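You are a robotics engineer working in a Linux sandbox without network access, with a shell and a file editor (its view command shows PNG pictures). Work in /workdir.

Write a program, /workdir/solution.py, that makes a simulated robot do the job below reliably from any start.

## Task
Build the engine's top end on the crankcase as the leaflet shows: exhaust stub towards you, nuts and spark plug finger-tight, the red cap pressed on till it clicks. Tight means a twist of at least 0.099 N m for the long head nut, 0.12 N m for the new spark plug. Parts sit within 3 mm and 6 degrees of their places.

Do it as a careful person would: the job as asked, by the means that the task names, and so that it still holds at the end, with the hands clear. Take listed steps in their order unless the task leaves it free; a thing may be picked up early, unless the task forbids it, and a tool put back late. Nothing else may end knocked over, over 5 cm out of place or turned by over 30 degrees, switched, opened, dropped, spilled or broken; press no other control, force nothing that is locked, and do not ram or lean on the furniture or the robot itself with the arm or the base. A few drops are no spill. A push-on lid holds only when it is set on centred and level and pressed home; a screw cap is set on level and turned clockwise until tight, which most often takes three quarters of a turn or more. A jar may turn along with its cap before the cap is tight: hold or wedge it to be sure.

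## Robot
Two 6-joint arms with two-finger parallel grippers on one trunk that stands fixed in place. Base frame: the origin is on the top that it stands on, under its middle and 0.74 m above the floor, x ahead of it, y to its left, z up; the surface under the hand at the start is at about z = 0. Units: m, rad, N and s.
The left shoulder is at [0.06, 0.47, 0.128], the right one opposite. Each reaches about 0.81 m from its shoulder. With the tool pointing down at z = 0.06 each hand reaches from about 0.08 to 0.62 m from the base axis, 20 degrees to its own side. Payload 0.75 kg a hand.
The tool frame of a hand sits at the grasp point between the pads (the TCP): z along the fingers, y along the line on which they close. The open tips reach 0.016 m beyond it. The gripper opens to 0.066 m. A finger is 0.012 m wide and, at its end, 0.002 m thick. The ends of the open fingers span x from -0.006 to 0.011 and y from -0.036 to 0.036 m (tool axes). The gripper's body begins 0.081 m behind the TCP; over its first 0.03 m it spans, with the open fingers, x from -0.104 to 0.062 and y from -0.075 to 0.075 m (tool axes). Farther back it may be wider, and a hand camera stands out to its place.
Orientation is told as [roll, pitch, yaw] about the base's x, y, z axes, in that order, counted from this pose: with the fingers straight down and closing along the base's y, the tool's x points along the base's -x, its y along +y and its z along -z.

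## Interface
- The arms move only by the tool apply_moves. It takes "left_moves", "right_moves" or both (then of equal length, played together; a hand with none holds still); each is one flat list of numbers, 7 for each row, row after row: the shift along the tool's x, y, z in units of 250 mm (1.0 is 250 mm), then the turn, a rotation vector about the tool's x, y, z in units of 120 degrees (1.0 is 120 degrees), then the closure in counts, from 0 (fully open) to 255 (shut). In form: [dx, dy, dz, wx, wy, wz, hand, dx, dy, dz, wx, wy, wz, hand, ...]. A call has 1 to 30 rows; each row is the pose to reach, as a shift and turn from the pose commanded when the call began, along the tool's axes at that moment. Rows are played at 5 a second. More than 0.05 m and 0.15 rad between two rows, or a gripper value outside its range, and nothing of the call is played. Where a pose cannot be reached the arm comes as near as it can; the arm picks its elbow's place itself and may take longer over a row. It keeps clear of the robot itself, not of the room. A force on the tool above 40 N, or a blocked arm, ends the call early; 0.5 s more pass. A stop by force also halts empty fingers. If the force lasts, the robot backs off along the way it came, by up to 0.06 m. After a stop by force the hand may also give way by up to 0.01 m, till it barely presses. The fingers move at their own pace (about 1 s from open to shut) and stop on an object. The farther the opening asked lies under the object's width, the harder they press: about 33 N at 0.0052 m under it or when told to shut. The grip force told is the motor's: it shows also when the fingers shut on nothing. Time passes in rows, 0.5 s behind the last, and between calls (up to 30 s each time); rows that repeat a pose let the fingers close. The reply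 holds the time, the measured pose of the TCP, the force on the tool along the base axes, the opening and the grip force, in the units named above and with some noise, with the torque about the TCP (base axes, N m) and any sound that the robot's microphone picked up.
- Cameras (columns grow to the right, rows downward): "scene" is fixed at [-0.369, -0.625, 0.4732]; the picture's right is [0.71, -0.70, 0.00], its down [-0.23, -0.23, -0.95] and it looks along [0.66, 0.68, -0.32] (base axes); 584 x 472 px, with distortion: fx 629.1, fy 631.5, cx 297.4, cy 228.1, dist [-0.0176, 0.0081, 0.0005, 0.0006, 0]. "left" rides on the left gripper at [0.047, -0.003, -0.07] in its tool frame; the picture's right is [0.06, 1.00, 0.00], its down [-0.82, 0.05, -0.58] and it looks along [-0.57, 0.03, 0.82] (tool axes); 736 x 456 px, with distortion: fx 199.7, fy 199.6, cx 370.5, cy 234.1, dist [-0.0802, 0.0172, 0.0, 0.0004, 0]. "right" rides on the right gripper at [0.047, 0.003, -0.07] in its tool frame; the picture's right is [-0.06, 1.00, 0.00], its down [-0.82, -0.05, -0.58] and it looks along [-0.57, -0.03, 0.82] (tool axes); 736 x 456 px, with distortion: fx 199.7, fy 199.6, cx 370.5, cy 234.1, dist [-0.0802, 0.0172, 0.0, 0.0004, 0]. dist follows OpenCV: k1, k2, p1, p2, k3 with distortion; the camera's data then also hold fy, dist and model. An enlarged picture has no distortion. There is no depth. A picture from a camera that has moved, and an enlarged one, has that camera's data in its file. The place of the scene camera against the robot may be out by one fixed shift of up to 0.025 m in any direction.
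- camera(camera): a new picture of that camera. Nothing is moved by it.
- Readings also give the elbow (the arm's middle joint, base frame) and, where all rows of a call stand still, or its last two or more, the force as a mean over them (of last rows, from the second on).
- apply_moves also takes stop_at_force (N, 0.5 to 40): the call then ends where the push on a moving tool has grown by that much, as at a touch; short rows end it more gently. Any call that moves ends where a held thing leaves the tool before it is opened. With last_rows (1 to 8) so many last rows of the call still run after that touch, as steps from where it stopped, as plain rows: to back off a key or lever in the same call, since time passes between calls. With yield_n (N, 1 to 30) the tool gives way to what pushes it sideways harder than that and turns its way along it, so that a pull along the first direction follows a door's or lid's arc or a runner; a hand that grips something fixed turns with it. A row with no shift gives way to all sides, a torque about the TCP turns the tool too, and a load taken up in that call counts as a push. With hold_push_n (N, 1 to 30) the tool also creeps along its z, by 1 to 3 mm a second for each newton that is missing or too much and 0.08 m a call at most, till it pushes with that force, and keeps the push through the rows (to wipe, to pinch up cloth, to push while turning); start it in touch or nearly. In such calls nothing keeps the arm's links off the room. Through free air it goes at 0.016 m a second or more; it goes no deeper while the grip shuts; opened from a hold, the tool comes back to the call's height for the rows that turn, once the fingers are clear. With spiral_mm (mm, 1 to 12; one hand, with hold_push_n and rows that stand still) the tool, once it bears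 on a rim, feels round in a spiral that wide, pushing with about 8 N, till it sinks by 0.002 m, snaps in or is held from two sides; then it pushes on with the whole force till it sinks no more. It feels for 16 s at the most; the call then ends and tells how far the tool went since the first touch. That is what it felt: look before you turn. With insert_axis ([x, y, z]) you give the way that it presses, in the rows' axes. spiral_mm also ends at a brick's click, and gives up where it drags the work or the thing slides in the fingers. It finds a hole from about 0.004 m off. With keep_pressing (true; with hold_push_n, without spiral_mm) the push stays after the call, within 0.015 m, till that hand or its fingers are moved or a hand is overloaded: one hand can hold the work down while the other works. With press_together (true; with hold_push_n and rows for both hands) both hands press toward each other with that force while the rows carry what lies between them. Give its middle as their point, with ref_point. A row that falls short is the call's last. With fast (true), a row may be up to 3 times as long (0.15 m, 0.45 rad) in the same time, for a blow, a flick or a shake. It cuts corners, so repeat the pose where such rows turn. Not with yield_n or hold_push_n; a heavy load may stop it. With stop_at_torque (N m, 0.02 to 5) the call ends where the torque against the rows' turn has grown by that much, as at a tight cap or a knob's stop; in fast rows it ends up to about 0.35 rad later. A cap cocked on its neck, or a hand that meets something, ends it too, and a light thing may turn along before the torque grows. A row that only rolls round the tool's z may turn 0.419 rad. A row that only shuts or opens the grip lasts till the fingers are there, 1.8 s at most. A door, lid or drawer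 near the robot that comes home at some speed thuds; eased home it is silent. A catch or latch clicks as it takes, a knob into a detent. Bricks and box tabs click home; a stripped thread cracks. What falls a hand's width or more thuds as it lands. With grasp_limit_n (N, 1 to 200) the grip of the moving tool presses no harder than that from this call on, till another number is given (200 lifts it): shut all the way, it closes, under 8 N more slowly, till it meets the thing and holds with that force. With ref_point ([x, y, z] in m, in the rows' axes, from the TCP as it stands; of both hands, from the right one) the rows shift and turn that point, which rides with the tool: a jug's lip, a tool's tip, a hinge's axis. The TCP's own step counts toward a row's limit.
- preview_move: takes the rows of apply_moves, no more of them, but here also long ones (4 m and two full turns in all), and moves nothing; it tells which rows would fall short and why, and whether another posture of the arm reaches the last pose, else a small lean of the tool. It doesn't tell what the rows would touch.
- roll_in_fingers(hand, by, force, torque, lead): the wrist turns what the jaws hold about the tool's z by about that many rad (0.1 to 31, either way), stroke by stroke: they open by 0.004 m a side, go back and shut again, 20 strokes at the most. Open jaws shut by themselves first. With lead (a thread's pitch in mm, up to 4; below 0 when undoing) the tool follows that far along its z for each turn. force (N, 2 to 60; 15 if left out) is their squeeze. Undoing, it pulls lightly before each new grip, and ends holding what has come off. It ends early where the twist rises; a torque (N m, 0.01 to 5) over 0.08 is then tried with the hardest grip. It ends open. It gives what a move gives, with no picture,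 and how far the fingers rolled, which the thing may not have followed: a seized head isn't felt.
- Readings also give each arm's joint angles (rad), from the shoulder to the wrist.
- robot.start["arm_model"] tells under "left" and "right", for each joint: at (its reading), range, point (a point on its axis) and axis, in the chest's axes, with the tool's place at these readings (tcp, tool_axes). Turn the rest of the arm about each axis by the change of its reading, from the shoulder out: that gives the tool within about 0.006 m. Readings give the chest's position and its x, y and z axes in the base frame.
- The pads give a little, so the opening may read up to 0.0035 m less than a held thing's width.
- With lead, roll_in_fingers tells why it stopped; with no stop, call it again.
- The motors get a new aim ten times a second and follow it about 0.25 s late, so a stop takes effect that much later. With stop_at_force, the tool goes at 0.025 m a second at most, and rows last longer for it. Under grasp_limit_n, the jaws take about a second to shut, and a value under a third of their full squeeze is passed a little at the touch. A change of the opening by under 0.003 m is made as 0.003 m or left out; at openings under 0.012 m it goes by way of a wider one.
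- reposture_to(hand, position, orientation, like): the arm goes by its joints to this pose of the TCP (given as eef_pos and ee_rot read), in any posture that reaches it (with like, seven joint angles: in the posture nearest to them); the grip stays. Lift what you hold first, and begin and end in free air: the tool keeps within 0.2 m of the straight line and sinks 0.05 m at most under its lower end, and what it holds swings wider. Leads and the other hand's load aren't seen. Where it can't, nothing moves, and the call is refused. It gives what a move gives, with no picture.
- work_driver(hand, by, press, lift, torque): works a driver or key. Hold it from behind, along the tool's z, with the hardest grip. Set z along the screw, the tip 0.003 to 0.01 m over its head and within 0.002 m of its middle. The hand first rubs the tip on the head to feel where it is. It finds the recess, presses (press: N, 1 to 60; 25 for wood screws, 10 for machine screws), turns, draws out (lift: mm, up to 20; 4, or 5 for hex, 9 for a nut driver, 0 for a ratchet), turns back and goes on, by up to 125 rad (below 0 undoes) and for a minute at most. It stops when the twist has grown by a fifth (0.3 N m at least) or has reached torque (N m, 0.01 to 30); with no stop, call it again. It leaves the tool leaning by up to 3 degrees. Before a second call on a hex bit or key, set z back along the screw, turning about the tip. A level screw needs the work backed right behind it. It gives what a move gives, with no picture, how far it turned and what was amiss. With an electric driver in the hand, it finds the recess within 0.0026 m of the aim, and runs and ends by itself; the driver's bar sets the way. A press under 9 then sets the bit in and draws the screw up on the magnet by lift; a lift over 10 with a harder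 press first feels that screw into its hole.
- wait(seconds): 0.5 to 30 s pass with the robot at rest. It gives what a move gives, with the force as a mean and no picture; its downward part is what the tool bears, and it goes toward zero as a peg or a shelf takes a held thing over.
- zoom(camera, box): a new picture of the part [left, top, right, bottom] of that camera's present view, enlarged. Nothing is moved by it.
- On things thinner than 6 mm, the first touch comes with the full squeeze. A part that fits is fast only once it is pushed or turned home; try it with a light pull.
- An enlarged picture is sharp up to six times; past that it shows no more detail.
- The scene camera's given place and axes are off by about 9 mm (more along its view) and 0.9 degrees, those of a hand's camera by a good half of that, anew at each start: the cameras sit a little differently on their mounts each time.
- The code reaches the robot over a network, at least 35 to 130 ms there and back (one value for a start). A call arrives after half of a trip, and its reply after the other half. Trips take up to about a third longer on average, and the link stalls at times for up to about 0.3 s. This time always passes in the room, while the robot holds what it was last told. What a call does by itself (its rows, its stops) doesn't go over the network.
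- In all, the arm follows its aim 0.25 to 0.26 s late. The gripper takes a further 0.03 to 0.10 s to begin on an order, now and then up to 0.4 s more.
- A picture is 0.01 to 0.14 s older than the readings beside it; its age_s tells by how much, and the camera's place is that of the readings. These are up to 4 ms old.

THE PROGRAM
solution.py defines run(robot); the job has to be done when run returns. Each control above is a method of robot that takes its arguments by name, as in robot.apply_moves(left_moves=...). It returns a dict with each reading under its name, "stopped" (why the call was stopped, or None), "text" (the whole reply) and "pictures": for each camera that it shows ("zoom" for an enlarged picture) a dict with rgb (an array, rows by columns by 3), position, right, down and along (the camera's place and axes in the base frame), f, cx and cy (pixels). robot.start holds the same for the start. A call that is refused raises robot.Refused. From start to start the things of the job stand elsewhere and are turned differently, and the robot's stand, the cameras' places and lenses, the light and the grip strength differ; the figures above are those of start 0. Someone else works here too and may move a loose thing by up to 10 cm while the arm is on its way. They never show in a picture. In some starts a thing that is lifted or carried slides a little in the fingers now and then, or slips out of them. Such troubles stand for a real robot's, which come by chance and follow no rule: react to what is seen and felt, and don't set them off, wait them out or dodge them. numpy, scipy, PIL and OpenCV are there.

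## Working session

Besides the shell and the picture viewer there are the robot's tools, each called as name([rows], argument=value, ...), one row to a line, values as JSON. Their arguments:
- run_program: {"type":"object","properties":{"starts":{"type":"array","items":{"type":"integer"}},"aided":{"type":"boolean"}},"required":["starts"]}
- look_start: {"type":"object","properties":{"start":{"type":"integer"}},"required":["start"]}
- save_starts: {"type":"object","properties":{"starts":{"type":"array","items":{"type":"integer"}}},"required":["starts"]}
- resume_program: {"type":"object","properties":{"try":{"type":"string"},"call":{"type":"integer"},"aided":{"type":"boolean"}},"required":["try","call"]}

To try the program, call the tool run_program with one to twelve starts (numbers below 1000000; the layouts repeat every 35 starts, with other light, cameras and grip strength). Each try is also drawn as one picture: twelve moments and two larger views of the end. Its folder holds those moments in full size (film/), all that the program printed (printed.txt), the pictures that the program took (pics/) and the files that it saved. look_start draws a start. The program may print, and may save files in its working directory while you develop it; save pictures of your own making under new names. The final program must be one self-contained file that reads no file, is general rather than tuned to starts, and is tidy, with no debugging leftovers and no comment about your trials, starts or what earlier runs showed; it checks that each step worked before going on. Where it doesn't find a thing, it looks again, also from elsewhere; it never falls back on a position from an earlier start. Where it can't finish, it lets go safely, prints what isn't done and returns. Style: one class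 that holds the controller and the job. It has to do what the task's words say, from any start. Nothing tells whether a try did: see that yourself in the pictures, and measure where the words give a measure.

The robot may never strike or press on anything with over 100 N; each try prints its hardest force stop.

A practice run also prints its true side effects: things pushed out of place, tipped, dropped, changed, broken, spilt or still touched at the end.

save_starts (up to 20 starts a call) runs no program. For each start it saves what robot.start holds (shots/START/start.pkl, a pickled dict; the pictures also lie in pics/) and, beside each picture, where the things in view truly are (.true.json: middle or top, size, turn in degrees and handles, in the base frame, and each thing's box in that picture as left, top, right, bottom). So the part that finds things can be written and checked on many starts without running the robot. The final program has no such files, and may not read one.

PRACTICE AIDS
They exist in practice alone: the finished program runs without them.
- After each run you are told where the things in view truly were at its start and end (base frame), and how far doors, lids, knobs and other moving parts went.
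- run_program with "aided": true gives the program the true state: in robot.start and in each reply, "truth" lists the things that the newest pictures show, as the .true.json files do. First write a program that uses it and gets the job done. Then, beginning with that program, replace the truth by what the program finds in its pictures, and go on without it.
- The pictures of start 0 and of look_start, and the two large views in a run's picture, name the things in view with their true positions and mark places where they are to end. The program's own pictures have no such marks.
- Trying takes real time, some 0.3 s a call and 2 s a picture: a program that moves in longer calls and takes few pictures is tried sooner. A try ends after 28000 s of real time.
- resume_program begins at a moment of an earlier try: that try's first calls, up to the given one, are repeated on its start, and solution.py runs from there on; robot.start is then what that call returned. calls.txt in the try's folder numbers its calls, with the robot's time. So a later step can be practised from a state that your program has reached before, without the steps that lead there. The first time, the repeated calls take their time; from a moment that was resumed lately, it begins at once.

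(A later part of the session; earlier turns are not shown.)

```bash
cd /workdir && cat src/a_head.py src/b_shapes.py
```

```text
"""Builds the top end of a two-stroke engine on its crankcase with two arms."""
from types import SimpleNamespace as Record

import cv2
import numpy as np
import scipy.sparse.linalg
from scipy import sparse
from scipy.spatial.transform import Rotation

MM = 0.001
UP = np.array([0.0, 0.0, 1.0])
POINT_DOWN = np.diag([-1.0, 1.0, -1.0])
SIDE = {"left": 1.0, "right": -1.0}
BENCH_AREA = (-0.06, 0.68, -0.50, 0.60)
STEEL_TINT = np.array([0.21, 0.14])
WOOD_TINT = np.array([0.45, -0.23])
OTHER = {"left": "right", "right": "left"}

# The arm: link lengths, joint ranges and the slack that friction leaves in each joint.
UPPER_ARM = np.array([0.06, 0.0, 0.3])
FOREARM = 0.3
HAND = 0.2
JOINT_LOW = np.array([-3.0, -1.75, 0.42, -2.95, 0.2, -2.97])
JOINT_HIGH = np.array([3.0, 1.18, 3.0, 2.95, 2.16, 2.97])
JOINT_BAND = np.array([[-4, -2, -15, -4.5, -7, -5], [3.5, 10, 7, 3.5, 6, 6]]) * MM
JOINT_BAND_BY_OUTREACH = np.array([[0, -0.092, 0, 0, 0, 0], [0, -0.035, 0, 0, 0, 0]])
JOINT_STIFFNESS = np.array([130, 263, 350, 68, 250, 20])
EASY_ELBOW = 0.85
STROKE = 2.8
WRIST_FRICTION = 0.08
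FULL_OPENING = 0.066
TRAVEL_GAP = 0.012
FREE_AIR = 0.014
TRAVEL_FLOOR = 0.07
BRUSH = 0.002
# How far an arm may differ from its drawing: joint offsets, camera mount, sag, shift and tilt of its base.
ERROR_SPREAD = np.array([0.03] * 6 + [0.006] * 3 + [0.009] * 3 + [0.004] * 3 + [0.002] * 3 + [0.006] * 2)


def unit(v):
    v = np.asarray(v, float)
    return v / np.maximum(np.linalg.norm(v, axis=-1, keepdims=True), 1e-12)


def turn(vector):
    return cv2.Rodrigues(np.asarray(vector, float))[0]


def turn_of(matrix):
    return Rotation.from_matrix(matrix).as_rotvec()


def about_y(angle):
    c, s = np.cos(angle), np.sin(angle)
    return np.array([[c, 0, s], [0, 1.0, 0], [-s, 0, c]])


def about_z(angle):
    c, s = np.cos(angle), np.sin(angle)
    return np.array([[c, -s, 0], [s, c, 0], [0, 0, 1.0]])


def frame(position=(0, 0, 0), axes=None):
    pose = np.eye(4)
    pose[:3, 3] = position
    if axes is not None:
        pose[:3, :3] = axes
    return pose


def inverse(pose):
    return frame(-pose[:3, :3].T @ pose[:3, 3], pose[:3, :3].T)


def carry(pose, points):
    """Points given in the frame `pose`, told in the frame that `pose` is given in."""
    return np.asarray(points) @ pose[:3, :3].T + pose[:3, 3]


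def nudged(pose, step):
    """The pose shifted by step[:3] and turned about its own origin by step[3:], in outer axes."""
    return frame(pose[:3, 3] + step[:3], turn(step[3:]) @ pose[:3, :3])


def shifted(pose, shift):
    return frame(pose[:3, 3] + shift, pose[:3, :3])


def levelled(pose):
    return frame(pose[:3, 3], about_z(np.arctan2(pose[1, 0], pose[0, 0])))


def step_between(start, end):
    return np.r_[end[:3, 3] - start[:3, 3], turn_of(end[:3, :3] @ start[:3, :3].T)]


def freedom(shifts, turns, axes=np.eye(3)):
    """How far a pose may be off, as columns of steps: millimetres along the axes, degrees about them."""
    return np.kron(np.eye(2), axes) * np.r_[np.array(shifts) * MM, np.radians(turns)]


def shoulder_of(hand):
    return np.array([0.06, 0.47 * SIDE[hand], 0.128])


def linkage(hand, q):
    """The tool's pose, the elbow and the wrist at the joint angles q."""
    upper = about_z(q[0]) @ about_y(q[1])
    elbow = shoulder_of(hand) + upper @ UPPER_ARM
    fore = upper @ about_y(q[2])
    wrist = elbow + fore[:, 2] * FOREARM
    axes = fore @ about_z(q[3]) @ about_y(q[4]) @ about_z(q[5])
    return frame(wrist + axes[:, 2] * HAND, axes), elbow, wrist


def tool_at(hand, q):
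    return linkage(hand, q)[0]


def joints_at(hand, pose):
    """Joint angles for a tool pose, elbow up; beyond reach, the arm is stretched towards it."""
    w = pose[:3, 3] - pose[:3, 2] * HAND - shoulder_of(hand)
    upper, crook = np.linalg.norm(UPPER_ARM), np.arctan2(UPPER_ARM[0], UPPER_ARM[2])
    bend = np.arccos(np.clip((w @ w - upper ** 2 - FOREARM ** 2) / (2 * upper * FOREARM), -1, 1))
    heading = np.arctan2(w[1], w[0])
    lean = (np.arctan2(np.hypot(w[0], w[1]), w[2]) - crook
            - np.arctan2(FOREARM * np.sin(bend), upper + FOREARM * np.cos(bend)))
    rest = (about_z(heading) @ about_y(lean + bend + crook)).T @ pose[:3, :3]
    return np.array([heading, lean, bend + crook, np.arctan2(rest[1, 2], rest[0, 2]),
                     np.arccos(np.clip(rest[2, 2], -1, 1)), np.arctan2(rest[2, 1], -rest[2, 0])])


def project(picture, points):
    """Pixels at which points of the base frame show in a picture."""
    local = (points - picture.pose[:3, 3]) @ picture.pose[:3, :3]
    depth = np.maximum(local[..., 2], 1e-3)
    u, v = local[..., 0] / depth, local[..., 1] / depth
    if picture.dist is not None:
        k1, k2, p1, p2, _ = picture.dist
        r2 = np.minimum(u * u + v * v, 1e3)
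        radial = 1 + k1 * r2 + k2 * r2 * r2
        u, v = (u * radial + 2 * p1 * u * v + p2 * (r2 + 2 * u * u),
                v * radial + p1 * (r2 + 2 * v * v) + 2 * p2 * u * v)
    return np.stack([u * picture.fx + picture.cx, v * picture.fy + picture.cy], -1)


def sample(image, pixels, border=cv2.BORDER_CONSTANT):
    pixels = np.clip(pixels, -1e4, 1e4).astype(np.float32)
    return cv2.remap(image, pixels[..., 0], pixels[..., 1], cv2.INTER_LINEAR, borderMode=border)


def peak_offset(before, peak, after):
    """Where between three samples a parabola through them peaks."""
    return 0.5 * (before - after) / np.minimum(before - 2 * peak + after, -1e-9)


# ---- the things of the job as convex solids and visible edges, drawn in millimetres ----

BEARINGS = np.radians(np.arange(0, 360, 15))
FACE_NORMALS = np.r_[np.c_[np.cos(BEARINGS), np.sin(BEARINGS), 0 * BEARINGS], [UP, -UP]]


def polygon(corners, spacing=2.5):
    corners = np.asarray(corners, float)
    return np.concatenate([np.linspace(a, b, max(1, round(np.linalg.norm(b - a) / spacing)), endpoint=False)
                           for a, b in zip(corners, np.roll(corners, -1, 0))])


def circle(radius, x=0, y=0):
    angles = np.linspace(0, 2 * np.pi, max(24, int(2.5 * radius)), endpoint=False)
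    return np.c_[x + radius * np.cos(angles), y + radius * np.sin(angles)]


def hexagon(across_flats, turned=0, spacing=1.5):
    return polygon(circle(across_flats / np.sqrt(3))[turned // 15::4], spacing)


def oblong(half_x, half_y, corner=0.0, x=0, y=0):
    arcs = [np.array([np.cos(a), np.sin(a)]) * corner + [sx * (half_x - corner), sy * (half_y - corner)]
            for k, (sx, sy) in enumerate([(1, 1), (-1, 1), (-1, -1), (1, -1)])
            for a in (k + np.linspace(0, 1, 7 if corner else 1)) * np.pi / 2]
    return polygon(arcs) + [x, y]


def prism(outline, bottom, top):
    return np.concatenate([np.c_[outline, np.full(len(outline), z)] for z in (bottom, top)])


def rim(outline, z):
    """Edge points round an outline; each row is a place, a direction and a radius of rounding."""
    ahead = np.roll(outline, -1, 0)
    flat = np.zeros((len(outline), 1))
    return np.c_[(outline + ahead) / 2, flat + z, unit(ahead - outline), flat, flat]


def line(start, end, radius=0.0, spacing=2.0):
    start, end = np.array(start, float), np.array(end, float)
    count = max(2, round(np.linalg.norm(end - start) / spacing))
    places = start + (np.arange(count)[:, None] + 0.5) / count * (end - start)
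    return np.c_[places, np.tile([*unit(end - start), radius], (count, 1))]


def flanks(radius, bottom, top, x=0, y=0, spacing=1.0):
    """The two silhouette lines of an upright cylinder."""
    return np.concatenate([line([x, y, bottom], [x, y, top], r, spacing) for r in (radius, -radius)])


def hexagon_edges(across_flats, bottom, top, turned=0):
    return np.concatenate([rim(hexagon(across_flats, turned), z) for z in (bottom, top)]
                          + [line([*corner, bottom], [*corner, top], spacing=1.5) for corner in hexagon(across_flats, turned, 100)])


def shape(solids, edges=(), normals=FACE_NORMALS):
    solids = [solid * MM for solid in solids]
    points = np.concatenate(solids)
    middle = (points.min(0) + points.max(0)) / 2
    return Record(solids=solids, normals=normals, offsets=np.array([(solid @ normals.T).max(0) for solid in solids]),
                  edges=np.concatenate([np.zeros((0, 7)), *edges]) * [MM, MM, MM, 1, 1, 1, MM],
                  points=points, middle=middle, radius=np.linalg.norm(points - middle, axis=1).max(), height=points[:, 2].max())


STUDS = [(-28, 28), (28, -28), (28, 28), (-28, -28)]
DOWEL_STUDS = STUDS[:2]
PEGS = [(-28.5, y) for y in (-66, -22, 22, 66)]
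DECK, PISTON_TOP, STUD_TOP = 68.0, 117.0, 173.5


def bands(inner, bottom, top):
    """The solids of the cylinder's square section round a bore."""
    half, middle = (38 - inner) / 2, (38 + inner) / 2
    outlines = [oblong(38, half, half, 0, side * middle) for side in (-1, 1)]
    outlines += [oblong(half, 38, half, side * middle, 0) for side in (-1, 1)] + [circle(11, 0.88 * x, 0.88 * y) for x, y in STUDS]
    return [prism(outline, bottom, top) for outline in outlines]


def gasket_shape():
    return shape(bands(21, 0, 2), [rim(oblong(38, 38, 10), 2), rim(circle(21), 2)] + [rim(circle(5.2, *at), 2) for at in STUDS])


SHAPES = {
    "crankcase": shape(
        [prism(oblong(55, 77), 0, 8), prism(oblong(41, 41, 8), 8, DECK), prism(oblong(28, 48), 8, 58),
         prism(oblong(14, 58), 8, 46), prism(oblong(7, 73), 8, 40), prism(circle(20), 74, PISTON_TOP - 2.5)]
        + [prism(circle(3, *at), DECK, STUD_TOP - 1.2) for at in STUDS]
        + [prism(circle(5.5, x, y), 8, 12) for x in (-45, 45) for y in (-67, 67)],
        [rim(oblong(55, 77), 8)[::2], rim(oblong(41, 41, 8), DECK), rim(circle(20), PISTON_TOP - 2.5),
         rim(circle(17.5), PISTON_TOP)]
        + [rim(circle(5.1, *at), DECK) for at in DOWEL_STUDS]
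        + [flanks(3, DECK + 10, STUD_TOP - 15, *at, spacing=4) for at in STUDS]
        + [flanks(2.85, STUD_TOP - 14, STUD_TOP - 2, *at) for at in STUDS]
        + [rim(circle(r, *at), z) for at in STUDS for r, z in ((1.8, STUD_TOP), (2.9, STUD_TOP - 1.2))]),
    "studs": shape(
        [prism(circle(3, *at), STUD_TOP - 36, STUD_TOP - 1.2) for at in STUDS],
        [flanks(3, STUD_TOP - 36, STUD_TOP - 15, *at, spacing=2) for at in STUDS]
        + [flanks(2.85, STUD_TOP - 14, STUD_TOP - 2, *at) for at in STUDS]
        + [rim(circle(r, *at), z) for at in STUDS for r, z in ((1.8, STUD_TOP), (2.9, STUD_TOP - 1.2))]),
    "board": shape(
        [prism(oblong(102, 86), 0, 9), prism(circle(13, 76.5, 44), 9, 26)]
        + [prism(circle(6, *at), 9, 19) for at in PEGS] + [prism(circle(2.6, *at), 19, 24) for at in PEGS]
        + [prism(circle(2.6, x, y), 9, 19) for x in (-81, 21) for _, y in PEGS],
        [rim(oblong(102, 86), 9)[::3], rim(circle(13, 76.5, 44), 26), rim(circle(7.5, 76.5, 44), 25)]
        + [rim(circle(2.6, x, y), 19)[::3] for x in (-81, 21) for _, y in PEGS]),
    "leaflet": shape([np.array([(x, y, z) for z in range(0, 261, 52) for x in (z * 150 / 260 - 97, 97)
                                for y in range(-213, 214, 71)])],
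                     [rim(oblong(95, 210), 0)[::3]], normals=np.r_[FACE_NORMALS, [unit([-260, 0, 150])]]),
    "mast": shape([prism(circle(55), 0, 55), prism(circle(40), 55, 110), prism(circle(27), 110, 900)]),
    "arm base": shape([prism(circle(114), 0, 150), prism(circle(95), 150, 185)]),
    "holder": shape([prism(oblong(41, 18), 0, 6)] + [prism(oblong(41, 3, 0, 0, y), 6, 15) for y in (-15, 15)],
                    [rim(oblong(41, 3, 0, 0, y), 15) for y in (-15, 15)]),
    "base gasket": gasket_shape(),
    "head gasket": gasket_shape(),
    "barrel": shape(
        [prism(oblong(38, 38, 10), 0, 66.5), prism(oblong(41, 41, 10), 10, 60), *bands(24, 66.5, 70)]
        + [prism(oblong(16, y, 0, -55, 0), 38 - z, 38 + z) for y, z in ((12.5, 4), (9, 9), (4, 12.5))],
        [rim(oblong(38, 38, 10), 70), rim(circle(24), 70), rim(circle(20.5), 67)]
        + [rim(circle(5.1 if at in DOWEL_STUDS else 3.6, *at), 70) for at in STUDS]
        + [line([-44, 0, 38], [-70, 0, 38], r, 1.0) for r in (13.5, -13.5)]),
    "head": shape(
        [prism(oblong(42, 42, 10), 0, 12), prism(oblong(42, 15), 12, 30), prism(oblong(16, 41), 12, 17)]
        + [prism(circle(8.5, *at), 12, 18.5) for at in STUDS],
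        [rim(oblong(42, 42, 10), 12), rim(circle(15.5), 30), rim(circle(8.3), 30)]
        + [rim(circle(r, *at), 18.5) for at in STUDS for r in (3.6, 8.5)]
        + [line([17 * s, y + d, 30], [42 * s, y + d, 30], spacing=4) for s in (-1, 1)
           for y in range(-14, 15, 7) for d in (-1.1, 1.1)]),
    "dowel": shape([prism(circle(5), 0.8, 13.2)],
                   [rim(circle(5), 0.8), rim(circle(5), 13.2), rim(circle(3.4), 14), rim(circle(3.4), 0), flanks(5, 1, 13)]),
    "washer": shape([prism(circle(8), 0, 3)], [rim(circle(8), 0), rim(circle(8), 3), rim(circle(3.5), 3), flanks(8, 0, 3)]),
    "nut": shape([prism(hexagon(13), 0, 24)], [hexagon_edges(13, 0, 24), rim(circle(3.2), 0), rim(circle(3.2), 24)]),
    "plug": shape(
        [prism(circle(6.8), 0, 13.5), prism(circle(9.3), 13.5, 22), prism(hexagon(20.4, 30), 22, 30), prism(circle(5.5), 30, 61),
         prism(circle(3), 61, 68.2)],
        [flanks(6.8, 2, 13), flanks(9.3, 14, 21), rim(circle(9.3), 13.5), hexagon_edges(20.4, 22, 30, 30), flanks(5.5, 31, 61),
         rim(circle(5.5), 61), flanks(3, 61, 68), rim(circle(3), 68.2), rim(circle(2.2), 69)]),
    "cap": shape([prism(circle(10), 0, 38), np.r_[prism(circle(9.5), 38, 38), prism(circle(6.5), 50, 50)]],
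                 [flanks(9.8, 0, 38, spacing=1.5), rim(circle(10), 0), rim(circle(6.5), 50),
                  flanks(8.7, 40, 43), flanks(7.2, 46, 49)]),
}


GASKETS = ("base gasket", "head gasket")
# The large things: the height and the heights' range of the edges to seek from above, and the turns that look alike there.
LARGE = {"crankcase": (8, 0, 2), "leaflet": (0, 0, 2), "board": (9, 0, 2), "barrel": (70, 3, 4), "head": (21, 10, 2),
         "base gasket": (2, 0, 4), "head gasket": (2, 0, 4)}
# The loose things in the order in which they are sought, and how many there are.
STOCK = {"board": 1, "barrel": 1, "head": 1, "head gasket": 1, "base gasket": 1, "cap": 1, "plug": 1, "washer": 4, "nut": 4,
         "dowel": 4}
# Rings on the things that are told from others by their colour.
COLOUR_RINGS = {"base gasket": prism(circle(27), 2, 2), "head gasket": prism(circle(27), 2, 2), "washer": prism(circle(6), 3, 3),
                "dowel": prism(circle(4.2), 4, 12)}
# Where the fingers take the round things: the height on the thing, how far beyond the TCP, and the width there.
RODS = {"dowel": (10, 12, 10), "washer": (1.5, 13.5, 16), "nut": (17.5, 10, 13), "plug": (42, 10, 11), "cap": (25, 9, 20)}
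HEXAGONS = {"nut": RODS["nut"], "plug": (26.5, 11, 21)}
SLANTS = (0, -15, 15, -35, 35, -45, 45, -55, 55)
SLANTS_LYING = [sign * tilt for tilt in (35, 55, 75, 90, 105, 125, 145) for sign in (1, -1)]
# How each part goes on: its turns that are alike, the fingers' slants on it, the height at which it meets the engine,
# and how far below that it surely is on.
FITTINGS = {kind: Record(alike=alike, tilts=tilts, entry=entry * MM, enough=enough * MM) for kind, alike, tilts, entry, enough in [
    ("dowel", 24, SLANTS[:3], STUD_TOP, 4.5), ("base gasket", 4, SLANTS, STUD_TOP, 4.5),
    ("barrel", 1, (0, -10, 10, -18, 18), STUD_TOP, 4.5), ("head gasket", 4, SLANTS, STUD_TOP, 4.5),
    ("head", 2, SLANTS[:5], STUD_TOP, 4.5), ("washer", 24, SLANTS[:5], STUD_TOP, 4.5), ("nut", 12, (0, -12, 12), STUD_TOP, 3),
    ("plug", 12, SLANTS[:1], 171, 3), ("cap", 24, SLANTS, 227.5, 12)]}
# The opening and the forces with which the fingertips press a part home.
PRESSINGS = {"dowel": (6, (32, 32, 32)), "barrel": (56, (15, 28)), "head": (21, (15, 28)), "washer": (7, (6, 14)),
             "cap": (0, (22, 30, 38))}
TORQUES = {"nut": 0.099, "plug": 0.12}
# The leaflet's steps: the part, its seat in the crankcase's frame, and how far above that the fingers leave it.
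STEPS = ([("dowel", (*at, DECK - 7), 39) for at in DOWEL_STUDS] + [("base gasket", (0, 0, DECK), 59), ("barrel", (0, 0, 69.5), 0)]
         + [("dowel", (*at, 132.5), 14) for at in DOWEL_STUDS] + [("head gasket", (0, 0, 139.3), 22), ("head", (0, 0, 141.3), 0)]
         + [("washer", (*at, 159.3), 7.5) for at in STUDS] + [("nut", (*at, 162.3), 6) for at in STUDS]
         + [("plug", (0, 0, 158.7), 0), ("cap", (0, 0, 197.7), 0)])


def finger_section(back):
    """The least and the greatest x, and the y beyond the pad, of a finger so many millimetres behind its tip."""
    wedge = min(back, 60)
    return -0.5 - 0.49 * wedge, 7.5 + 0.38 * wedge, 0.1 * wedge, 2 + 0.46 * wedge


def finger_shape():
    corners = np.array([(x, y, 16 - back) for back in (0, 60, 90)
                        for x in finger_section(back)[:2] for y in finger_section(back)[2:]])
    normals = unit([(-1, 0, 0.49), (1, 0, 0.38), (0, -1, -0.1), (0, 1, 0.46), (0, 0, 1), (0, 0, -1), (1, 0, 0), (0, 1, 0)])
    return shape([corners], normals=normals)


def hand_balls():
    """Balls (x, y, z, radius) that cover one finger, and the rest of the hand."""
    finger = []
    for back in (0, 4, 9, 15, 22, 30, 39, 49, 60, 72, 84):
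        x0, x1, y0, y1 = finger_section(back)
        finger += [(x, y, 16 - back, 0.04 * back)
                   for x, y in polygon([(x0, y0), (x1, y0), (x1, y1), (x0, y1)], 4 + back / 8)]
    body = [(x, y, -86, 17) for x in (-10, 10) for y in range(-70, 71, 14)]
    body += [(x, y, z, 26) for x in (-100, -75) for y in (-12, 12) for z in (-116, -122)]
    body += [(48, 0, -82, 16), (32, 0, -88, 14), (-45, 0, -120, 22)] + [(0, 0, z, 48) for z in range(-130, -221, -30)]
    return np.array(finger) * MM, np.array(body) * MM


FINGER = finger_shape()
FINGER_BALLS, BODY_BALLS = hand_balls()


def thing(kind, pose, form=None, fixed=False):
    return Record(kind=kind, pose=pose, shape=form or SHAPES[kind], fixed=fixed, support=0.0, merit=0.0)


def is_upright(item):
    return item.pose[2, 2] > 0.7 or item.kind == "washer"


def is_askew(item):
    """Whether a washer leans or stands on edge, or a large thing is tilted or lies on top of something."""
    if item.kind == "washer":
        return item.pose[2, 2] < 0.99
    return item.kind in LARGE and (item.pose[2, 2] < 0.9999 or item.pose[2, 3] > 0.02)


def turned_about(pose, count):
    return [pose @ frame(axes=about_z(2 * np.pi * k / count)) for k in range(count)]


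def middle_of(item):
    return carry(item.pose, item.shape.middle)


def distance_to(item, points):
    """About how far the points lie outside a thing; never more than in truth."""
    heights = carry(inverse(item.pose), points) @ item.shape.normals.T
    return np.min([(heights - offsets).max(-1) for offsets in item.shape.offsets], 0)


def hidden_by(item, eye, points, growth=-0.3 * MM):
    """Which points the thing hides from the eye."""
    local = inverse(item.pose)
    room = item.shape.offsets + growth - carry(local, eye) @ item.shape.normals.T
    rates = ((points - eye) @ local[:3, :3].T @ item.shape.normals.T)[:, None]
    times = room / np.where(np.abs(rates) < 1e-9, 1e-9, rates)
    entry, leave = np.where(rates <= -1e-9, times, 0).max(-1), np.where(rates > -1e-9, times, 1).min(-1)
    return (entry < leave).any(-1)


def fingers_of(tool, opening):
    mirror = np.diag([1.0, -1.0, 1.0, 1.0])
    return [thing("finger", tool @ side @ frame([0, opening / 2, 0]), FINGER) for side in (np.eye(4), mirror)]
```

```bash
cd /workdir && cat src/f_chart.py | head -290
```

```text
    # ---- finding the things ----

    @staticmethod
    def unblocked(picture, blockers):
        """A mask of the pixels that show neither the fingers nor anything high of the blockers."""
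        mask = np.ones(picture.rgb.shape[:2], np.uint8)
        clouds = [carry(finger.pose, FINGER_BALLS[:, :3]) for finger in picture.fingers]
        for cloud in clouds + [carry(item.pose, solid) for item in blockers for solid in item.shape.solids]:
            ahead = cloud[unit(cloud - picture.pose[:3, 3]) @ picture.pose[:3, 2] > 0.2]
            if len(ahead) > 2 and cloud[:, 2].max() > 12.5 * MM:
                cv2.fillConvexPoly(mask, cv2.convexHull(project(picture, ahead).astype(np.int32)), 0)
        return cv2.erode(mask, np.ones((3, 3), np.uint8))

    def chart(self, pictures, cell, height, blockers=()):
        """The bench from above: the cells' places, the logarithm of their colour over the bench's, and their edges' run."""
        x, y = np.meshgrid(np.arange(*BENCH_AREA[:2], cell), np.arange(*BENCH_AREA[2:], cell), indexing="ij")
        grid = np.stack([x, y, np.full(x.shape, height)], -1).astype(np.float32)
        total, weights = np.zeros(grid.shape, np.float32), np.full(x.shape, 1e-7, np.float32)
        for picture in pictures:
            clear = self.unblocked(picture, blockers)
            level = np.log(picture.rgb.astype(np.float32) + 6)
            bench = self.bench_mask(picture) & (clear > 0)
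            if bench.sum() < 500:
                continue
            part = np.s_[:, slice(*np.searchsorted(y[0], picture.pose[1, 3] + np.array([-0.3, 0.3])))]
            rays = grid[part] - picture.pose[:3, 3].astype(np.float32)
            distance = np.linalg.norm(rays, axis=-1)
            pixels = project(picture, grid[part])
            weight = sample(clear, pixels) * (rays @ picture.pose[:3, 2] > 0.4 * distance)
            weight = cv2.erode(weight.astype(np.float32), np.ones((3, 3))) * (rays[..., 2] / distance) ** 16 * (0.3 / distance) ** 2
            total[part] += sample(level - np.median(level[bench][::7], 0), pixels) * weight[..., None]
            weights[part] += weight
        colours, seen = total / weights[..., None], cv2.erode(np.float32(weights > 1e-4), np.ones((3, 3)))
        smooth = cv2.GaussianBlur(colours, (0, 0), 0.7)
        doubled = ((np.gradient(smooth, axis=0) + 1j * np.gradient(smooth, axis=1)) ** 2).sum(-1) * seen
        doubled /= np.abs(doubled) + 0.02
        return Record(grid=grid, cell=cell, colours=colours, seen=seen,
                      edges=cv2.GaussianBlur(np.float32(np.stack([doubled.real, doubled.imag], -1)), (0, 0), 0.7))

    @staticmethod
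    def best_views(pictures, point, count):
        """The pictures that show a point most nearly from above."""
        def merit(picture):
            eye, pixel = picture.pose[:3, 3], project(picture, point)
            if (pixel < 25).any() or (pixel > picture.size - 25).any() or unit(point - eye) @ picture.pose[:3, 2] < 0.4:
                return 0.0
            covered = any(hidden_by(finger, eye, point[None], 5 * MM)[0] for finger in picture.fingers)
            return 0.0 if covered else unit(eye - point)[2] ** 3 * picture.fx / np.linalg.norm(eye - point)
        return [picture for picture in sorted(pictures, key=merit, reverse=True)[:count] if merit(picture) > 0]

    @staticmethod
    def matches(chart, field, stencil, yaws, count, apart):
        """The places and turns at which a stencil (a function of the turn) best matches a field of the chart."""
        best, best_yaw = np.full(field.shape[:2], -1.0, np.float32), np.zeros(field.shape[:2])
        for yaw in yaws:
            template = stencil(yaw)
            half = len(template) // 2
            match = cv2.matchTemplate(cv2.copyMakeBorder(field, *[half] * 4, cv2.BORDER_CONSTANT), template, cv2.TM_CCORR)
            best_yaw[match > best] = yaw
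            best = np.maximum(best, match)
        found = []
        for _ in range(count):
            i, j = np.unravel_index(best.argmax(), best.shape)
            found.append((best[i, j], chart.grid[i, j, :2].astype(float), best_yaw[i, j]))
            cv2.circle(best, (int(j), int(i)), int(apart / chart.cell), -1.0, -1)
        return found

    def outline_matches(self, kind, chart, count):
        """Where a level thing's edges best match those of the chart."""
        height, depth, alike = (3, 0, 100) if kind == "washer" else LARGE[kind]
        edges = SHAPES[kind].edges
        edges = edges[(np.abs(edges[:, 2] / MM - height) < depth + 0.1) & (edges[:, 6] == 0)]
        half = int(np.linalg.norm(edges[:, :2], axis=1).max() / chart.cell) + 2

        def stencil(yaw):
            rows, columns = np.rint(edges[:, :3] @ about_z(yaw).T / chart.cell).astype(int).T[:2] + half
            across = 2 * (np.arctan2(edges[:, 4], edges[:, 3]) + yaw) + np.pi
            template = np.zeros((2 * half + 1, 2 * half + 1, 2), np.float32)
            np.add.at(template, (rows, columns), np.c_[np.cos(across), np.sin(across)] / len(edges))
            return template

        yaws = np.arange(0, 2 * np.pi / alike, min(0.07, 2.0 / half))
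        return self.matches(chart, chart.edges, stencil, yaws, count, min(0.04, SHAPES[kind].radius))

    @staticmethod
    def draw(canvas, item, corner, cell, value, solids=slice(None)):
        """Paints a thing, as seen from above, on a chart's field."""
        for solid in item.shape.solids[solids]:
            spots = (carry(item.pose, solid)[:, 1::-1] - corner[1::-1]) / cell
            cv2.fillConvexPoly(canvas, cv2.convexHull(np.rint(spots * 16).astype(np.int32)), value, shift=4)
        return canvas

    def patch_matches(self, kind, lying, chart, field, count):
        """Where a small thing's outline is best filled by a field of the chart, with nothing round it."""
        half = int((SHAPES[kind].radius + 5 * MM) / chart.cell)

        def stencil(yaw):
            item = thing(kind, frame(axes=about_z(yaw) @ about_y(lying * np.pi / 2)) @ frame(-SHAPES[kind].middle))
            inside = self.draw(np.zeros((2 * half + 1,) * 2, np.float32), item, np.full(2, -half * chart.cell), chart.cell, 1.0)
            around = cv2.dilate(inside, np.ones((7, 7))) - cv2.dilate(inside, np.ones((3, 3)))
            return inside / inside.sum() - around / around.sum()

        yaws = np.arange(0, np.pi * (1 + (kind == "plug")), np.pi / 18) if lying else [0.0]
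        return self.matches(chart, field, stencil, yaws, count, 0.014)

    def ground(self, points):
        """The height of the bench, the crankcase's plate or the board under the points."""
        heights = np.zeros(len(points))
        for item in self.things:
            if item.kind in ("crankcase", "board"):
                extent = item.shape.solids[0].max(0)
                heights[(np.abs(carry(inverse(item.pose), points)[:, :2]) < extent[:2]).all(1)] = extent[2]
        return heights

    def resting(self, kind, place, yaw, lying=False, roll=0.0):
        """A small thing as it comes to rest with its middle over a place."""
        edges, options = SHAPES[kind].edges, []
        for pitch in np.radians(np.arange(-30, 31, 2) if lying else [0]):
            axes = about_z(yaw) @ about_y(lying * np.pi / 2 + pitch) @ about_z(roll)
            pose = frame([*place, 0], axes) @ frame(-SHAPES[kind].middle)
            points = carry(pose, edges[:, :3])
            lift = (self.ground(points) - points[:, 2] + lying * np.abs(edges[:, 6])).max()
            weight = carry(pose, SHAPES[kind].middle * (0.75 if kind == "plug" else 1))[2]
            options.append((lift + weight + 4 * MM * abs(pitch), shifted(pose, lift * UP)))
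        return thing(kind, min(options, key=lambda option: option[0])[1])

    @staticmethod
    def play_of(item, shift):
        """How far a resting thing may be off, given how far its place may be."""
        if is_askew(item):
            return freedom([shift] * 3, [1.5 * shift] * 3) if item.kind in LARGE else freedom([shift, shift, 0.5], [3 * shift] * 3)
        if is_upright(item):
            return freedom([shift, shift, min(shift, 1)], [0, 0, 0 if item.kind in ("dowel", "washer", "cap") else 1.5 * shift])
        axis = item.pose[:3, 2]
        level = unit(np.cross(UP, axis))
        leaning = 1 + 2 * (abs(axis[2]) > 0.05)
        return freedom([shift, shift, min(shift, 1)], [2 * leaning * (item.kind in ("nut", "plug")), leaning, 2 * shift],
                       np.c_[axis, level, np.cross(axis, level)])

    def best_fit(self, rivals, pictures, shift=3):
        """Of several guesses at a thing, the one that the pictures bear out best."""
        views = self.best_views(pictures, middle_of(rivals[0]), 3)
        for item in rivals:
            others = [other for other in self.things
                      if np.linalg.norm(middle_of(other) - middle_of(item)) < other.shape.radius + 0.1]
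            item.support = self.fit(item, views, self.play_of(item, shift), 2 * shift * MM, others) if views else 0.29
            item.pose = shifted(item.pose, max(-carry(item.pose, item.shape.points)[:, 2].min(), 0) * UP)
        return max(rivals, key=lambda item: item.support)

    def find_fixtures(self, pictures):
        """Finds the crankcase and the leaflet, which stay where they are."""
        self.things = self.things[:3]
        for kind in ("leaflet", "crankcase"):
            _, place, yaw = self.outline_matches(kind, self.chart(pictures, 2 * MM, LARGE[kind][0] * MM), 1)[0]
            self.things.append(thing(kind, frame([*place, 0], about_z(yaw + np.pi * (np.cos(yaw) < 0))), fixed=True))
        leaflet, self.engine = self.things[-2:]
        self.wall = carry(leaflet.pose, leaflet.shape.points)[:, 0].max() - 0.02
        support = self.fit(self.engine, self.best_views(pictures, middle_of(self.engine), 6), freedom([3, 3, 0], [0, 0, 3]), 6 * MM)
        self.note("engine", support, self.engine.pose[:3, 3], self.engine.pose[1, 0])
        if support < 0.3:
            raise RuntimeError("the crankcase was not found")

    def is_taken(self, item):
        """Whether a thing would lie in another one, or a small one over another."""
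        middle = middle_of(item)
        return any(distance_to(other, middle[None])[0] < {"board": -3, "crankcase": 0.5, "head": -1}.get(other.kind, 3) * MM
                   or other.kind in RODS and np.linalg.norm((middle_of(other) - middle)[:2]) < 8 * MM for other in self.things)

    def stub_likeness(self, barrel, pictures):
        """How much the place of the exhaust stub has the colour of the barrel's top."""
        stub = carry(barrel.pose, np.array([(x, y, 45) for x in (-52, -58, -64) for y in (-6, 0, 6)]) * MM)
        top = carry(barrel.pose, np.c_[circle(30), np.full(75, 70)] * MM)
        likeness = [0.0]
        for picture in self.best_views(pictures, stub[4], 4):
            shown = ~hidden_by(thing("barrel", barrel.pose @ frame(axes=about_z(np.pi))), picture.pose[:3, 3], stub)
            if shown.any():
                tints = [self.tint(sample(picture.rgb, project(picture, points)[None]))[0] for points in (stub[shown], top)]
                likeness += [*np.exp(-np.sum((tints[0] - np.median(tints[1], 0)) ** 2, -1) / 0.15 ** 2)]
        return np.mean(likeness)

    def has_own_colour(self, item, pictures):
        """Whether a gasket, washer or dowel shows the colour of its kind; the other things need no such test."""
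        if item.kind not in COLOUR_RINGS or not pictures:
            return bool(pictures)
        ring = carry(item.pose, COLOUR_RINGS[item.kind] * MM)
        tints = np.concatenate([self.tint(sample(picture.rgb, project(picture, ring)[None]))[0] - self.arms[picture.hand].bench_tint
                                for picture in pictures])
        self.note("colour", item.kind, np.percentile(tints @ [1, -1], [50, 85]).round(2), np.median(np.linalg.norm(tints - STEEL_TINT, axis=1)).round(2))
        if item.kind == "dowel":
            return np.median(np.linalg.norm(tints - STEEL_TINT, axis=1)) < 0.36
        warmth = np.percentile(tints @ [1, -1], 85 if item.kind == "washer" else 50)
        return (warmth > 0.43) == (item.kind != "base gasket")

    def find_level(self, kind, pictures):
        """A large thing that stands level on the bench, the board or its holder, or None."""
        raised = 15 * MM * (kind in GASKETS)
        chart = self.chart(pictures, 2 * MM, LARGE[kind][0] * MM + raised, self.things)
        for match, place, yaw in self.outline_matches(kind, chart, 3):
            yaws = yaw + np.arange(0, 2 * np.pi, {"board": np.pi, "barrel": np.pi / 2}.get(kind, 2 * np.pi))
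            feet = {raised, self.ground(np.array([[*place, 0]]))[0] * (kind != "board")}
            rivals = [thing(kind, frame([*place, foot], about_z(turned))) for turned in yaws for foot in feet]
            if match < 0.3 or self.is_taken(rivals[0]):
                continue
            item = self.best_fit(rivals, pictures)
            if kind == "barrel":
                self.note("stub", [(round(rival.support, 2), round(self.stub_likeness(rival, pictures), 2)) for rival in rivals])
                item = max(rivals, key=lambda rival: rival.support + 0.3 * self.stub_likeness(rival, pictures))
            self.note(kind, round(match, 2), round(item.support, 2), item.pose[:3, 3])
            if item.support > 0.25 and self.has_own_colour(item, self.best_views(pictures, middle_of(item), 3)):
                return item
        return None

    def unexplained_edges(self, picture):
        """The run of those edges in a picture that belong to no known thing, as complex numbers of twice their angle."""
        smooth = cv2.GaussianBlur(np.log(picture.rgb.astype(np.float32) + 14), (0, 0), 1.2)
        doubled = ((np.gradient(smooth, axis=1) + 1j * np.gradient(smooth, axis=0)) ** 2).sum(-1)
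        doubled /= np.abs(doubled) + 0.003
        mask = self.unblocked(picture, [item for item in self.things if item.shape.height > 0.19 or item.kind == "arm base"])
        for item in self.things:
            if len(item.shape.edges):
                for pixel in project(picture, self.visible_edges(item, picture, self.near(item, picture), 0)[0]):
                    cv2.circle(mask, pixel.astype(int), 3, 0, -1)
        parts = cv2.GaussianBlur(np.float32(np.stack([doubled.real, doubled.imag], -1) * mask[..., None]), (0, 0), 2.5)
        return np.pad(parts[1:-1, 1:-1], ((1, 1), (1, 1), (0, 0))) @ np.complex64([1, 1j])

    @staticmethod
    def edge_merits(edges, places, turns, pictures, fields):
        """How well edge points, put in each of many poses, run along the edges of the pictures."""
        total, count = np.zeros(len(places)), np.zeros(len(places))
        ends = np.float32(np.r_[edges[:, :3], edges[:, :3] + MM * edges[:, 3:6]].T)
        for picture, field in zip(pictures, fields):
            lens = np.float32([[picture.fx, 0, picture.cx], [0, picture.fy, picture.cy], [0, 0, 1]] @ picture.pose[:3, :3].T)
            seen = ((lens @ turns).reshape(-1, 3) @ ends).reshape(len(places), 3, -1)
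            seen += ((places - np.float32(picture.pose[:3, 3])) @ lens.T)[..., None]
            spots, ahead = np.split((seen[:, 0] + 1j * seen[:, 1]) / np.maximum(seen[:, 2], 1e-3), 2, 1)
            columns, rows = np.clip(spots.real, 0, field.shape[1] - 1), np.clip(spots.imag, 0, field.shape[0] - 1)
            found, run = field[(rows + 0.5).astype(int), (columns + 0.5).astype(int)], (ahead - spots) ** 2
            total -= ((found * run.conj()).real / (np.abs(run) + 0.1)).sum(1)
            count += (found != 0).sum(1)
        return total / (count + len(edges))

    def tumbles(self, kind, place, count):
        """Random places and turns in which a thing may have come to rest after a fall over a place."""
        form, dice = SHAPES[kind], self.dice
        tilts = dice.uniform(0, 1, count) ** 1.5 * (np.pi / 2 if kind in GASKETS else 0.9)
        angles = np.c_[dice.uniform(0, 2 * np.pi, count), tilts, dice.uniform(0, 2 * np.pi, count)]
        turns = Rotation.from_euler("ZYZ", angles).as_matrix()
        middles = np.c_[dice.normal(place[:2], 0.06, (count, 2)), np.zeros(count)]
        tops = np.zeros(count)
        for item in self.things:
            top = carry(item.pose, item.shape.points)[:, 2].max()
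            if top < 0.25:
                tops = np.maximum(tops, top * (np.linalg.norm(middles - middle_of(item) * [1, 1, 0], axis=1) < 0.1))
        places = middles - turns @ form.middle
        places[:, 2] = tops * np.maximum(dice.uniform(-0.5, 1.05, count), 0) - (turns[:, 2] @ form.points[::23].T).min(1)
        return np.float32(places), np.float32(turns)

    def find_fallen(self, kind, place, pictures):
        """A large thing in whatever pose it has come to rest after a fall over a place, or None."""
        pictures = sorted(pictures, key=lambda picture: np.linalg.norm(picture.pose[:2, 3] - place[:2]))[:7]
        fields = [self.unexplained_edges(picture) for picture in pictures]
        edges = SHAPES[kind].edges[SHAPES[kind].edges[:, 6] == 0]
        edges = edges[np.linspace(0, len(edges) - 1, 48).astype(int)]

        def fittest(places, turns, each):
            merits = np.concatenate([self.edge_merits(edges, places[k:k + 2000], turns[k:k + 2000], pictures, fields)
                                     for k in range(0, len(places), 2000)])
            order = np.argsort(-merits)[:20 * each]
            cells = np.rint(np.c_[places[order] / 0.015, turns[order, :, 2] / 0.35])
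            order = order[np.sort(np.unique(cells, axis=0, return_index=True)[1])[:each]]
            return places[order], turns[order]

        places, turns = map(np.concatenate, zip(*[fittest(*self.tumbles(kind, place, 50000), 150) for _ in range(12)]))
        for spread, kept in ((5, 400), (3, 150), (2, 40), (1, 12)):
            copies = 90000 // len(places) if spread > 2 else 200
            jolts = self.dice.normal(0, spread, (copies * len(places), 6)) * [0.7 * MM, 0.7 * MM, 1.3 * MM, 0.03, 0.03, 0.025]
            jolts[::copies] = 0
            places, turns = fittest(np.float32(np.repeat(places, copies, 0) + jolts[:, :3]),
                                    np.float32(Rotation.from_rotvec(jolts[:, 3:]).as_matrix() @ np.repeat(turns, copies, 0)), kept)
        rivals = [thing(kind, frame(at, Rotation.from_matrix(axes).as_matrix())) for at, axes in zip(places, turns)]
        for item in rivals:
            item.support = self.fit(item, pictures, freedom([2] * 3, [3] * 3), 4 * MM, self.things)
        self.note("fallen", [(round(item.support, 2), *middle_of(item).round(3), item.pose[2, 2].round(2)) for item in rivals[:6]])
        for item in sorted(rivals, key=lambda item: -item.support):
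            edges = carry(item.pose, item.shape.edges[:, :3])
            depths = np.min([edges[:, 2]] + [distance_to(other, edges) for other in self.things], 0)
            views = self.best_views(pictures, middle_of(item), 3)
            if item.support > 0.25 and np.mean(depths < -4 * MM) < 0.06 and self.has_own_colour(item, views):
                return item
        return None
```

```bash
cd /workdir && cat src/f_chart.py | tail -n +291
```

```text
    def find_large(self, kind, pictures):
        item = self.find_level(kind, pictures)
        if self.fallen is not None and self.fallen.kind == kind:
            askew = self.find_fallen(kind, middle_of(self.fallen), pictures)
            if askew is not None and (item is None or askew.support > item.support + 0.06):
                item = askew
        if item is not None:
            self.things.append(item)
            if kind in GASKETS and item.pose[2, 3] > 12 * MM and not is_askew(item):
                holders = [thing("holder", item.pose @ frame(-15 * MM * UP, about_z(yaw))) for yaw in (0, np.pi / 2)]
                self.things.append(self.best_fit(holders, pictures, 1))

    def oddness(self, chart):
        """How much each cell's colour differs from that of the bench, board or plate round it."""
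        levels = self.ground(chart.grid.reshape(-1, 3)).reshape(chart.seen.shape)
        odd = np.zeros(chart.colours.shape, np.float32)
        for level in np.unique(levels):
            inner = (cv2.erode(np.uint8(levels == level), np.ones((3, 3) if level else (7, 7), np.uint8)) * chart.seen) > 0
            if inner.any():
                usual = np.median(chart.colours[inner], 0)
                plain = np.float32(inner & ((chart.colours - usual).std(-1) < 0.08))[..., None]
                local = cv2.blur((chart.colours - usual) * plain, (25, 25)) / (cv2.blur(plain, (25, 25))[..., None] + 0.02)
                odd[inner] = (chart.colours - usual - local)[inner]
        return odd

    def covered(self, chart):
        """The chart's cells that are unseen or show a thing already found."""
        known = 1 - chart.seen
        for item in self.things:
            self.draw(known, item, chart.grid[0, 0], chart.cell, 1.0, slice(item.kind in ("crankcase", "board"), None))
        return cv2.dilate(known, np.ones((3, 3))) > 0

    def find_foreign(self, chart, odd):
        """Takes whatever else is large for an obstacle, and for a tall one where it stands as far back as the leaflet."""
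        marked = np.uint8(((odd.std(-1) > 0.07) | (odd.mean(-1) > 0.5)) & (odd.mean(-1) > -0.4) & ~self.covered(chart))
        marked = cv2.morphologyEx(cv2.morphologyEx(marked, cv2.MORPH_CLOSE, np.ones((3, 3))), cv2.MORPH_OPEN, np.ones((9, 9)))
        count, labels = cv2.connectedComponents(marked)
        for label in range(1, count):
            cells = np.ascontiguousarray(chart.grid[labels == label][:, :2] / MM, np.float32)
            outline = cv2.convexHull(cells)[:, 0]
            if 1400 < len(cells) > 0.5 * cv2.contourArea(outline):
                self.things.append(thing("foreign", frame(), shape([prism(outline, 0, 200 if cells[:, 0].min() > 450 else 30)])))

    @staticmethod
    def without_streaks(field):
        """A field less all in it that is longer than a dowel."""
        streaks = []
        for angle in BEARINGS[:12]:
            reach = np.rint(12 * np.array([np.cos(angle), np.sin(angle)])).astype(int)
            stroke = cv2.line(np.zeros((25, 25), np.uint8), 12 - reach, 12 + reach, 1)
            streaks.append(cv2.morphologyEx(field, cv2.MORPH_OPEN, stroke))
        return field - np.max(streaks, 0)

    def stances(self, kind, place, yaw, lying):
        """The ways in which a small thing may rest at a place, upright or along a line; a step is no washer on edge."""
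        if not lying:
            return [self.resting(kind, place, yaw + turned) for turned in (0, np.pi / 6)[:1 + (kind in ("nut", "plug"))]]
        if kind == "washer" and np.ptp(self.ground(np.pad(place + circle(0.01), ((0, 0), (0, 1))))) > 0:
            return []
        return [self.resting(kind, place, yaw + turned, True, np.pi / 2) for turned in (0, np.pi)[:1 + (kind in ("plug", "cap"))]]

    def likeness(self, kind, chart, odd):
        """How much each cell of the chart looks like a small thing of a kind."""
        tint, ground = (colours[..., ::2] - colours[..., 1:2] for colours in (chart.colours, chart.colours - odd))
        contrast = np.maximum(np.linalg.norm(ground - STEEL_TINT, axis=-1), 0.25)
        steel = 1.5 - 1.8 * np.linalg.norm(tint - STEEL_TINT, axis=-1) / contrast
        if kind == "dowel":
            field = self.without_streaks(np.float32(np.maximum(-odd.mean(-1) / 0.55, np.clip(steel, 0, 1))))
        elif kind == "washer":
            field = odd.std(-1) / np.where(np.linalg.norm(ground - WOOD_TINT, axis=-1) < 0.15, 0.03, 0.12)
        else:
            field = 2 * tint[..., 0] - 1.6 if kind == "cap" else steel
        return np.float32(np.where(self.covered(chart), 0.1 if kind == "dowel" else 0.3, np.clip(field, 0, 1)))

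    def perches(self, pictures):
        """The places off the ground where a washer may lie: on the board's pegs and on the fins of the fitted head."""
        places = []
        for item in self.things:
            if item.kind == "board":
                places += [item.pose @ frame(np.array([*peg, 19]) * MM) for peg in PEGS]
            for level in (17, 30) if item.kind == "head" and item.fixed else ():
                chart = self.chart(pictures, 1 * MM, item.pose[2, 3] + (level + 3) * MM)
                chart.edges *= np.linalg.norm(chart.grid - item.pose[:3, 3], axis=-1, keepdims=True) < 0.07
                for match, place, _ in self.outline_matches("washer", chart, 8):
                    pose = frame([*place, item.pose[2, 3] + level * MM])
                    x, y, _ = np.abs(carry(inverse(item.pose), pose[:3, 3])) / MM
                    free = max(x, y) < 42 and np.hypot(x - 28, y - 28) > 9 and np.hypot(x, y) > 7
                    self.note("perch", level, round(match, 2), round(x), round(y), free)
                    if match > 0.25 and free and (y < 19) == (level > 20):
                        places.append(pose)
        return places

    def find_small(self, kind, pictures, chart, odd, earlier):
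        """Adds the places where a small thing of a kind may be to the spares."""
        field = self.likeness(kind, chart, odd)
        perches = self.perches(pictures) if kind == "washer" else []
        guesses = [(0.5, [thing(kind, pose)]) for pose in perches]
        guesses += [(0.4, [thing(kind, item.pose)]) for item in earlier if item.kind == kind]
        for lying in (False, True):
            patches = self.patch_matches(kind, lying, chart, field, self.missing(kind) + 4 + 10 * (kind == "washer"))
            guesses += [(match, self.stances(kind, place, yaw, lying)) for match, place, yaw in patches
                        if match > 0.2 and all(np.linalg.norm(place - perch[:2, 3]) > 0.011 for perch in perches)]
        for match, rivals in filter(lambda guess: guess[1], guesses):
            item = self.best_fit(rivals, pictures)
            views = self.best_views(pictures, middle_of(item), 2)
            item.merit = item.support + 0.5 * match - 0.15 * (is_upright(item) and kind in ("plug", "cap"))
            item.merit -= 0.3 * (abs(middle_of(item)[1]) > 0.41 or not -0.02 < middle_of(item)[0] < 0.6)
            item.merit -= 0.3 * (bool(views) and not self.has_own_colour(item, views))
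            self.spares.append(item)

    def missing(self, kind):
        return STOCK[kind] - sum(item.kind == kind for item in self.things)

    def accept_spares(self, least):
        """Takes the likeliest spares for known things, as far as such things are missing and their merit is enough."""
        spares, self.spares = sorted(self.spares, key=lambda item: -item.merit), []
        for item in spares:
            if not self.is_taken(item):
                (self.things if self.missing(item.kind) > 0 and item.merit > least else self.spares).append(item)

    def stations_over(self, place, hands=None):
        """The arms and joint readings that have a camera as nearly over a place as one can get, each with its effort."""
        place, options = np.array(place[:2], float), []
        for hand in hands or sorted(SIDE, key=lambda hand: -SIDE[hand] * place[1]):
            for back in np.arange(0, 0.16, 0.03):
                station = place + back * unit([0.25, 0.2 * SIDE[hand]] - place)
                for height in (0.31, 0.35):
                    for azimuth in np.arange(0, 2 * np.pi, np.pi / 8):
                        axes = about_z(azimuth) @ about_y(0.87) @ POINT_DOWN
                        q = self.reach(hand, frame([*station, height] - axes @ self.arms[hand].mount[:3, 3], axes))
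                        if q is not None and self.gaps(hand, q, FULL_OPENING).min() > 2.5 * TRAVEL_GAP:
                            options.append((np.abs(q - self.told_joints(hand)).sum() + 50 * height, hand, q))
                if options:
                    return options
        return options

    def hover_over(self, place, hands=None):
        """Brings a camera over a place; tells whose it is."""
        options = self.stations_over(place, hands)
        if not options:
            raise RuntimeError("no camera gets over a place on the bench")
        _, hand, q = min(options, key=lambda option: option[0])
        self.set_opening(hand, FULL_OPENING)
        self.travel(hand, q)
        return hand

    def look_down(self, hand):
        """An enlarged picture of the bench round the place under a camera."""
        view = self.view(hand)
        corner = np.clip(project(view, view.pose[:3, 3] - UP) - view.size * [0.25, 0.29], 0, view.size / 2)
        return self.picture(hand, [*corner, *(corner + view.size / 2)])

    def inspect_bench(self, shift=(0, 0)):
        return [self.look_down(self.hover_over(np.add(shift, (x, y)), [hand]))
                for hand, rows in (("left", (0.49, 0.33, 0.17)), ("right", (-0.33, -0.16, 0.01)))
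                for k, y in enumerate(rows) for x in (0.12, 0.29, 0.46)[::(-1) ** k]]

    def take_stock(self, pictures=None):
        """Finds all loose things anew, and last of its size one that has fallen."""
        pictures = pictures or self.inspect_bench(self.dice.uniform(-0.04, 0.04, 2))
        if self.fallen is not None:
            pictures += [self.look_down(self.hover_over(middle_of(self.fallen)[:2] + aside))
                         for aside in [np.zeros(2), *circle(0.075)[::5]]]
        earlier = [item for item in self.things if not item.fixed]
        self.things, self.spares = [item for item in self.things if item.fixed], []
        for kind in sorted(STOCK, key=lambda kind: self.fallen is not None and self.fallen.kind == kind):
            if self.missing(kind) and kind in LARGE:
                self.find_large(kind, pictures)
        chart = self.chart(pictures, 1 * MM, 9 * MM, [item for item in self.things if item.kind != "board"])
        odd = self.oddness(chart)
        self.find_foreign(chart, odd)
        for kind in STOCK:
            if self.missing(kind) and kind not in LARGE:
                self.find_small(kind, pictures, chart, odd, earlier)
                self.accept_spares(0.68)
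        self.accept_spares(0.3)
        [self.note("  found", item.kind, any(item is other for other in self.things), round(item.merit, 2), round(item.support, 2), is_upright(item), middle_of(item)) for item in self.things + self.spares if not item.fixed and item.merit > 0.3]

    def forget(self, item):
        self.things = [other for other in self.things if other is not item]

    def leaning_washer(self, place, picture):
        """The washer that best fits a picture with one side of its rim on the ground at a place."""
        def leaning(middle, axes):
            pose = frame(middle, axes) @ frame(-SHAPES["washer"].middle)
            foot = min(carry(pose, SHAPES["washer"].points), key=lambda point: point[2])
            sight = middle - picture.pose[:3, 3]
            return thing("washer", shifted(pose, sight * (self.ground(foot[None])[0] - foot[2]) / sight[2]))

        rivals = [leaning(place, about_z(azimuth) @ about_y(tilt)) for tilt in (0.35, 0.75) for azimuth in BEARINGS[::3]]
        for shift in (4, 2):
            self.best_fit(rivals, [picture], shift)
            rivals.sort(key=lambda rival: -rival.support)
            rivals = [leaning(middle_of(rival), rival.pose[:3, :3]) for rival in rivals[:5]]
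        best = self.best_fit(rivals, [picture], 1)
        self.note("leaning", [round(rival.support, 2) for rival in rivals], best.pose[:3, 2].round(2))
        best.support *= best.support > 0.45 and best.pose[2, 2] > 0.4
        return best

    def examine(self, item):
        """A thing as a close look from above shows it, or None where it is not there."""
        place = middle_of(item)
        hand = self.hover_over(place)
        picture = self.close_up(hand, carry(item.pose, item.shape.points), 12 * MM)
        self.forget(item)
        rivals = [item]
        perched = item.kind == "washer" and item.pose[2, 3] > 15 * MM
        if item.kind in RODS and not perched:
            yaw = np.arctan2(item.pose[1, 2], item.pose[0, 2])
            rivals += self.stances(item.kind, place[:2], yaw, False)
            for turned in np.arange(0, np.pi, np.pi / 6) if item.kind in ("dowel", "washer") else [0] * (not is_upright(item)):
                rivals += self.stances(item.kind, place[:2], yaw + turned, True)
            if item.kind in ("nut", "plug"):
                rivals += [thing(item.kind, pose) for pose in turned_about(item.pose, 18)[1:3]]
        poses = [rival.pose for rival in rivals]
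        best = self.best_fit(rivals, [picture], 2)
        if best.support < 0.55:
            again = [thing(item.kind, rival.pose) for rival in rivals] + [thing(item.kind, pose) for pose in poses]
            best = max(best, self.best_fit(again, [picture], 3.5), key=lambda rival: rival.support)
        if item.kind == "washer" and not perched and best.support < 0.55:
            best = max(best, self.leaning_washer(place, picture), key=lambda rival: rival.support)
        best.merit = item.merit
        self.note("examine", item.kind, [round(rival.support, 2) for rival in rivals + [best]], is_upright(best), middle_of(best))
        self.show(picture, [best])
        if best.support < 0.3 or not self.has_own_colour(best, [picture]):
            return None
        self.things.append(best)
        return best

    def trust(self, item):
        """How well a thing was seen, less the times that it could not be taken up there."""
        return item.merit - 0.25 * sum(np.linalg.norm(middle_of(item) - place) < 0.012 for place in self.doubts)

    def locate(self, kind):
        """A loose thing of a kind, seen just now from close by."""
        for attempt in range(4):
            if attempt:
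                self.take_stock()
            loose = [item for item in self.things + self.spares
                     if item.kind == kind and not item.fixed and (kind in LARGE or item.merit > 0.4 - 0.1 * attempt)]
            for item in sorted(loose, key=self.trust, reverse=True)[:5 if attempt else 1]:
                self.spares = [other for other in self.spares if other is not item]
                found = self.examine(item) if self.stations_over(middle_of(item)) else None
                if found is not None:
                    return found
        raise RuntimeError(f"no loose {kind} was found")
```

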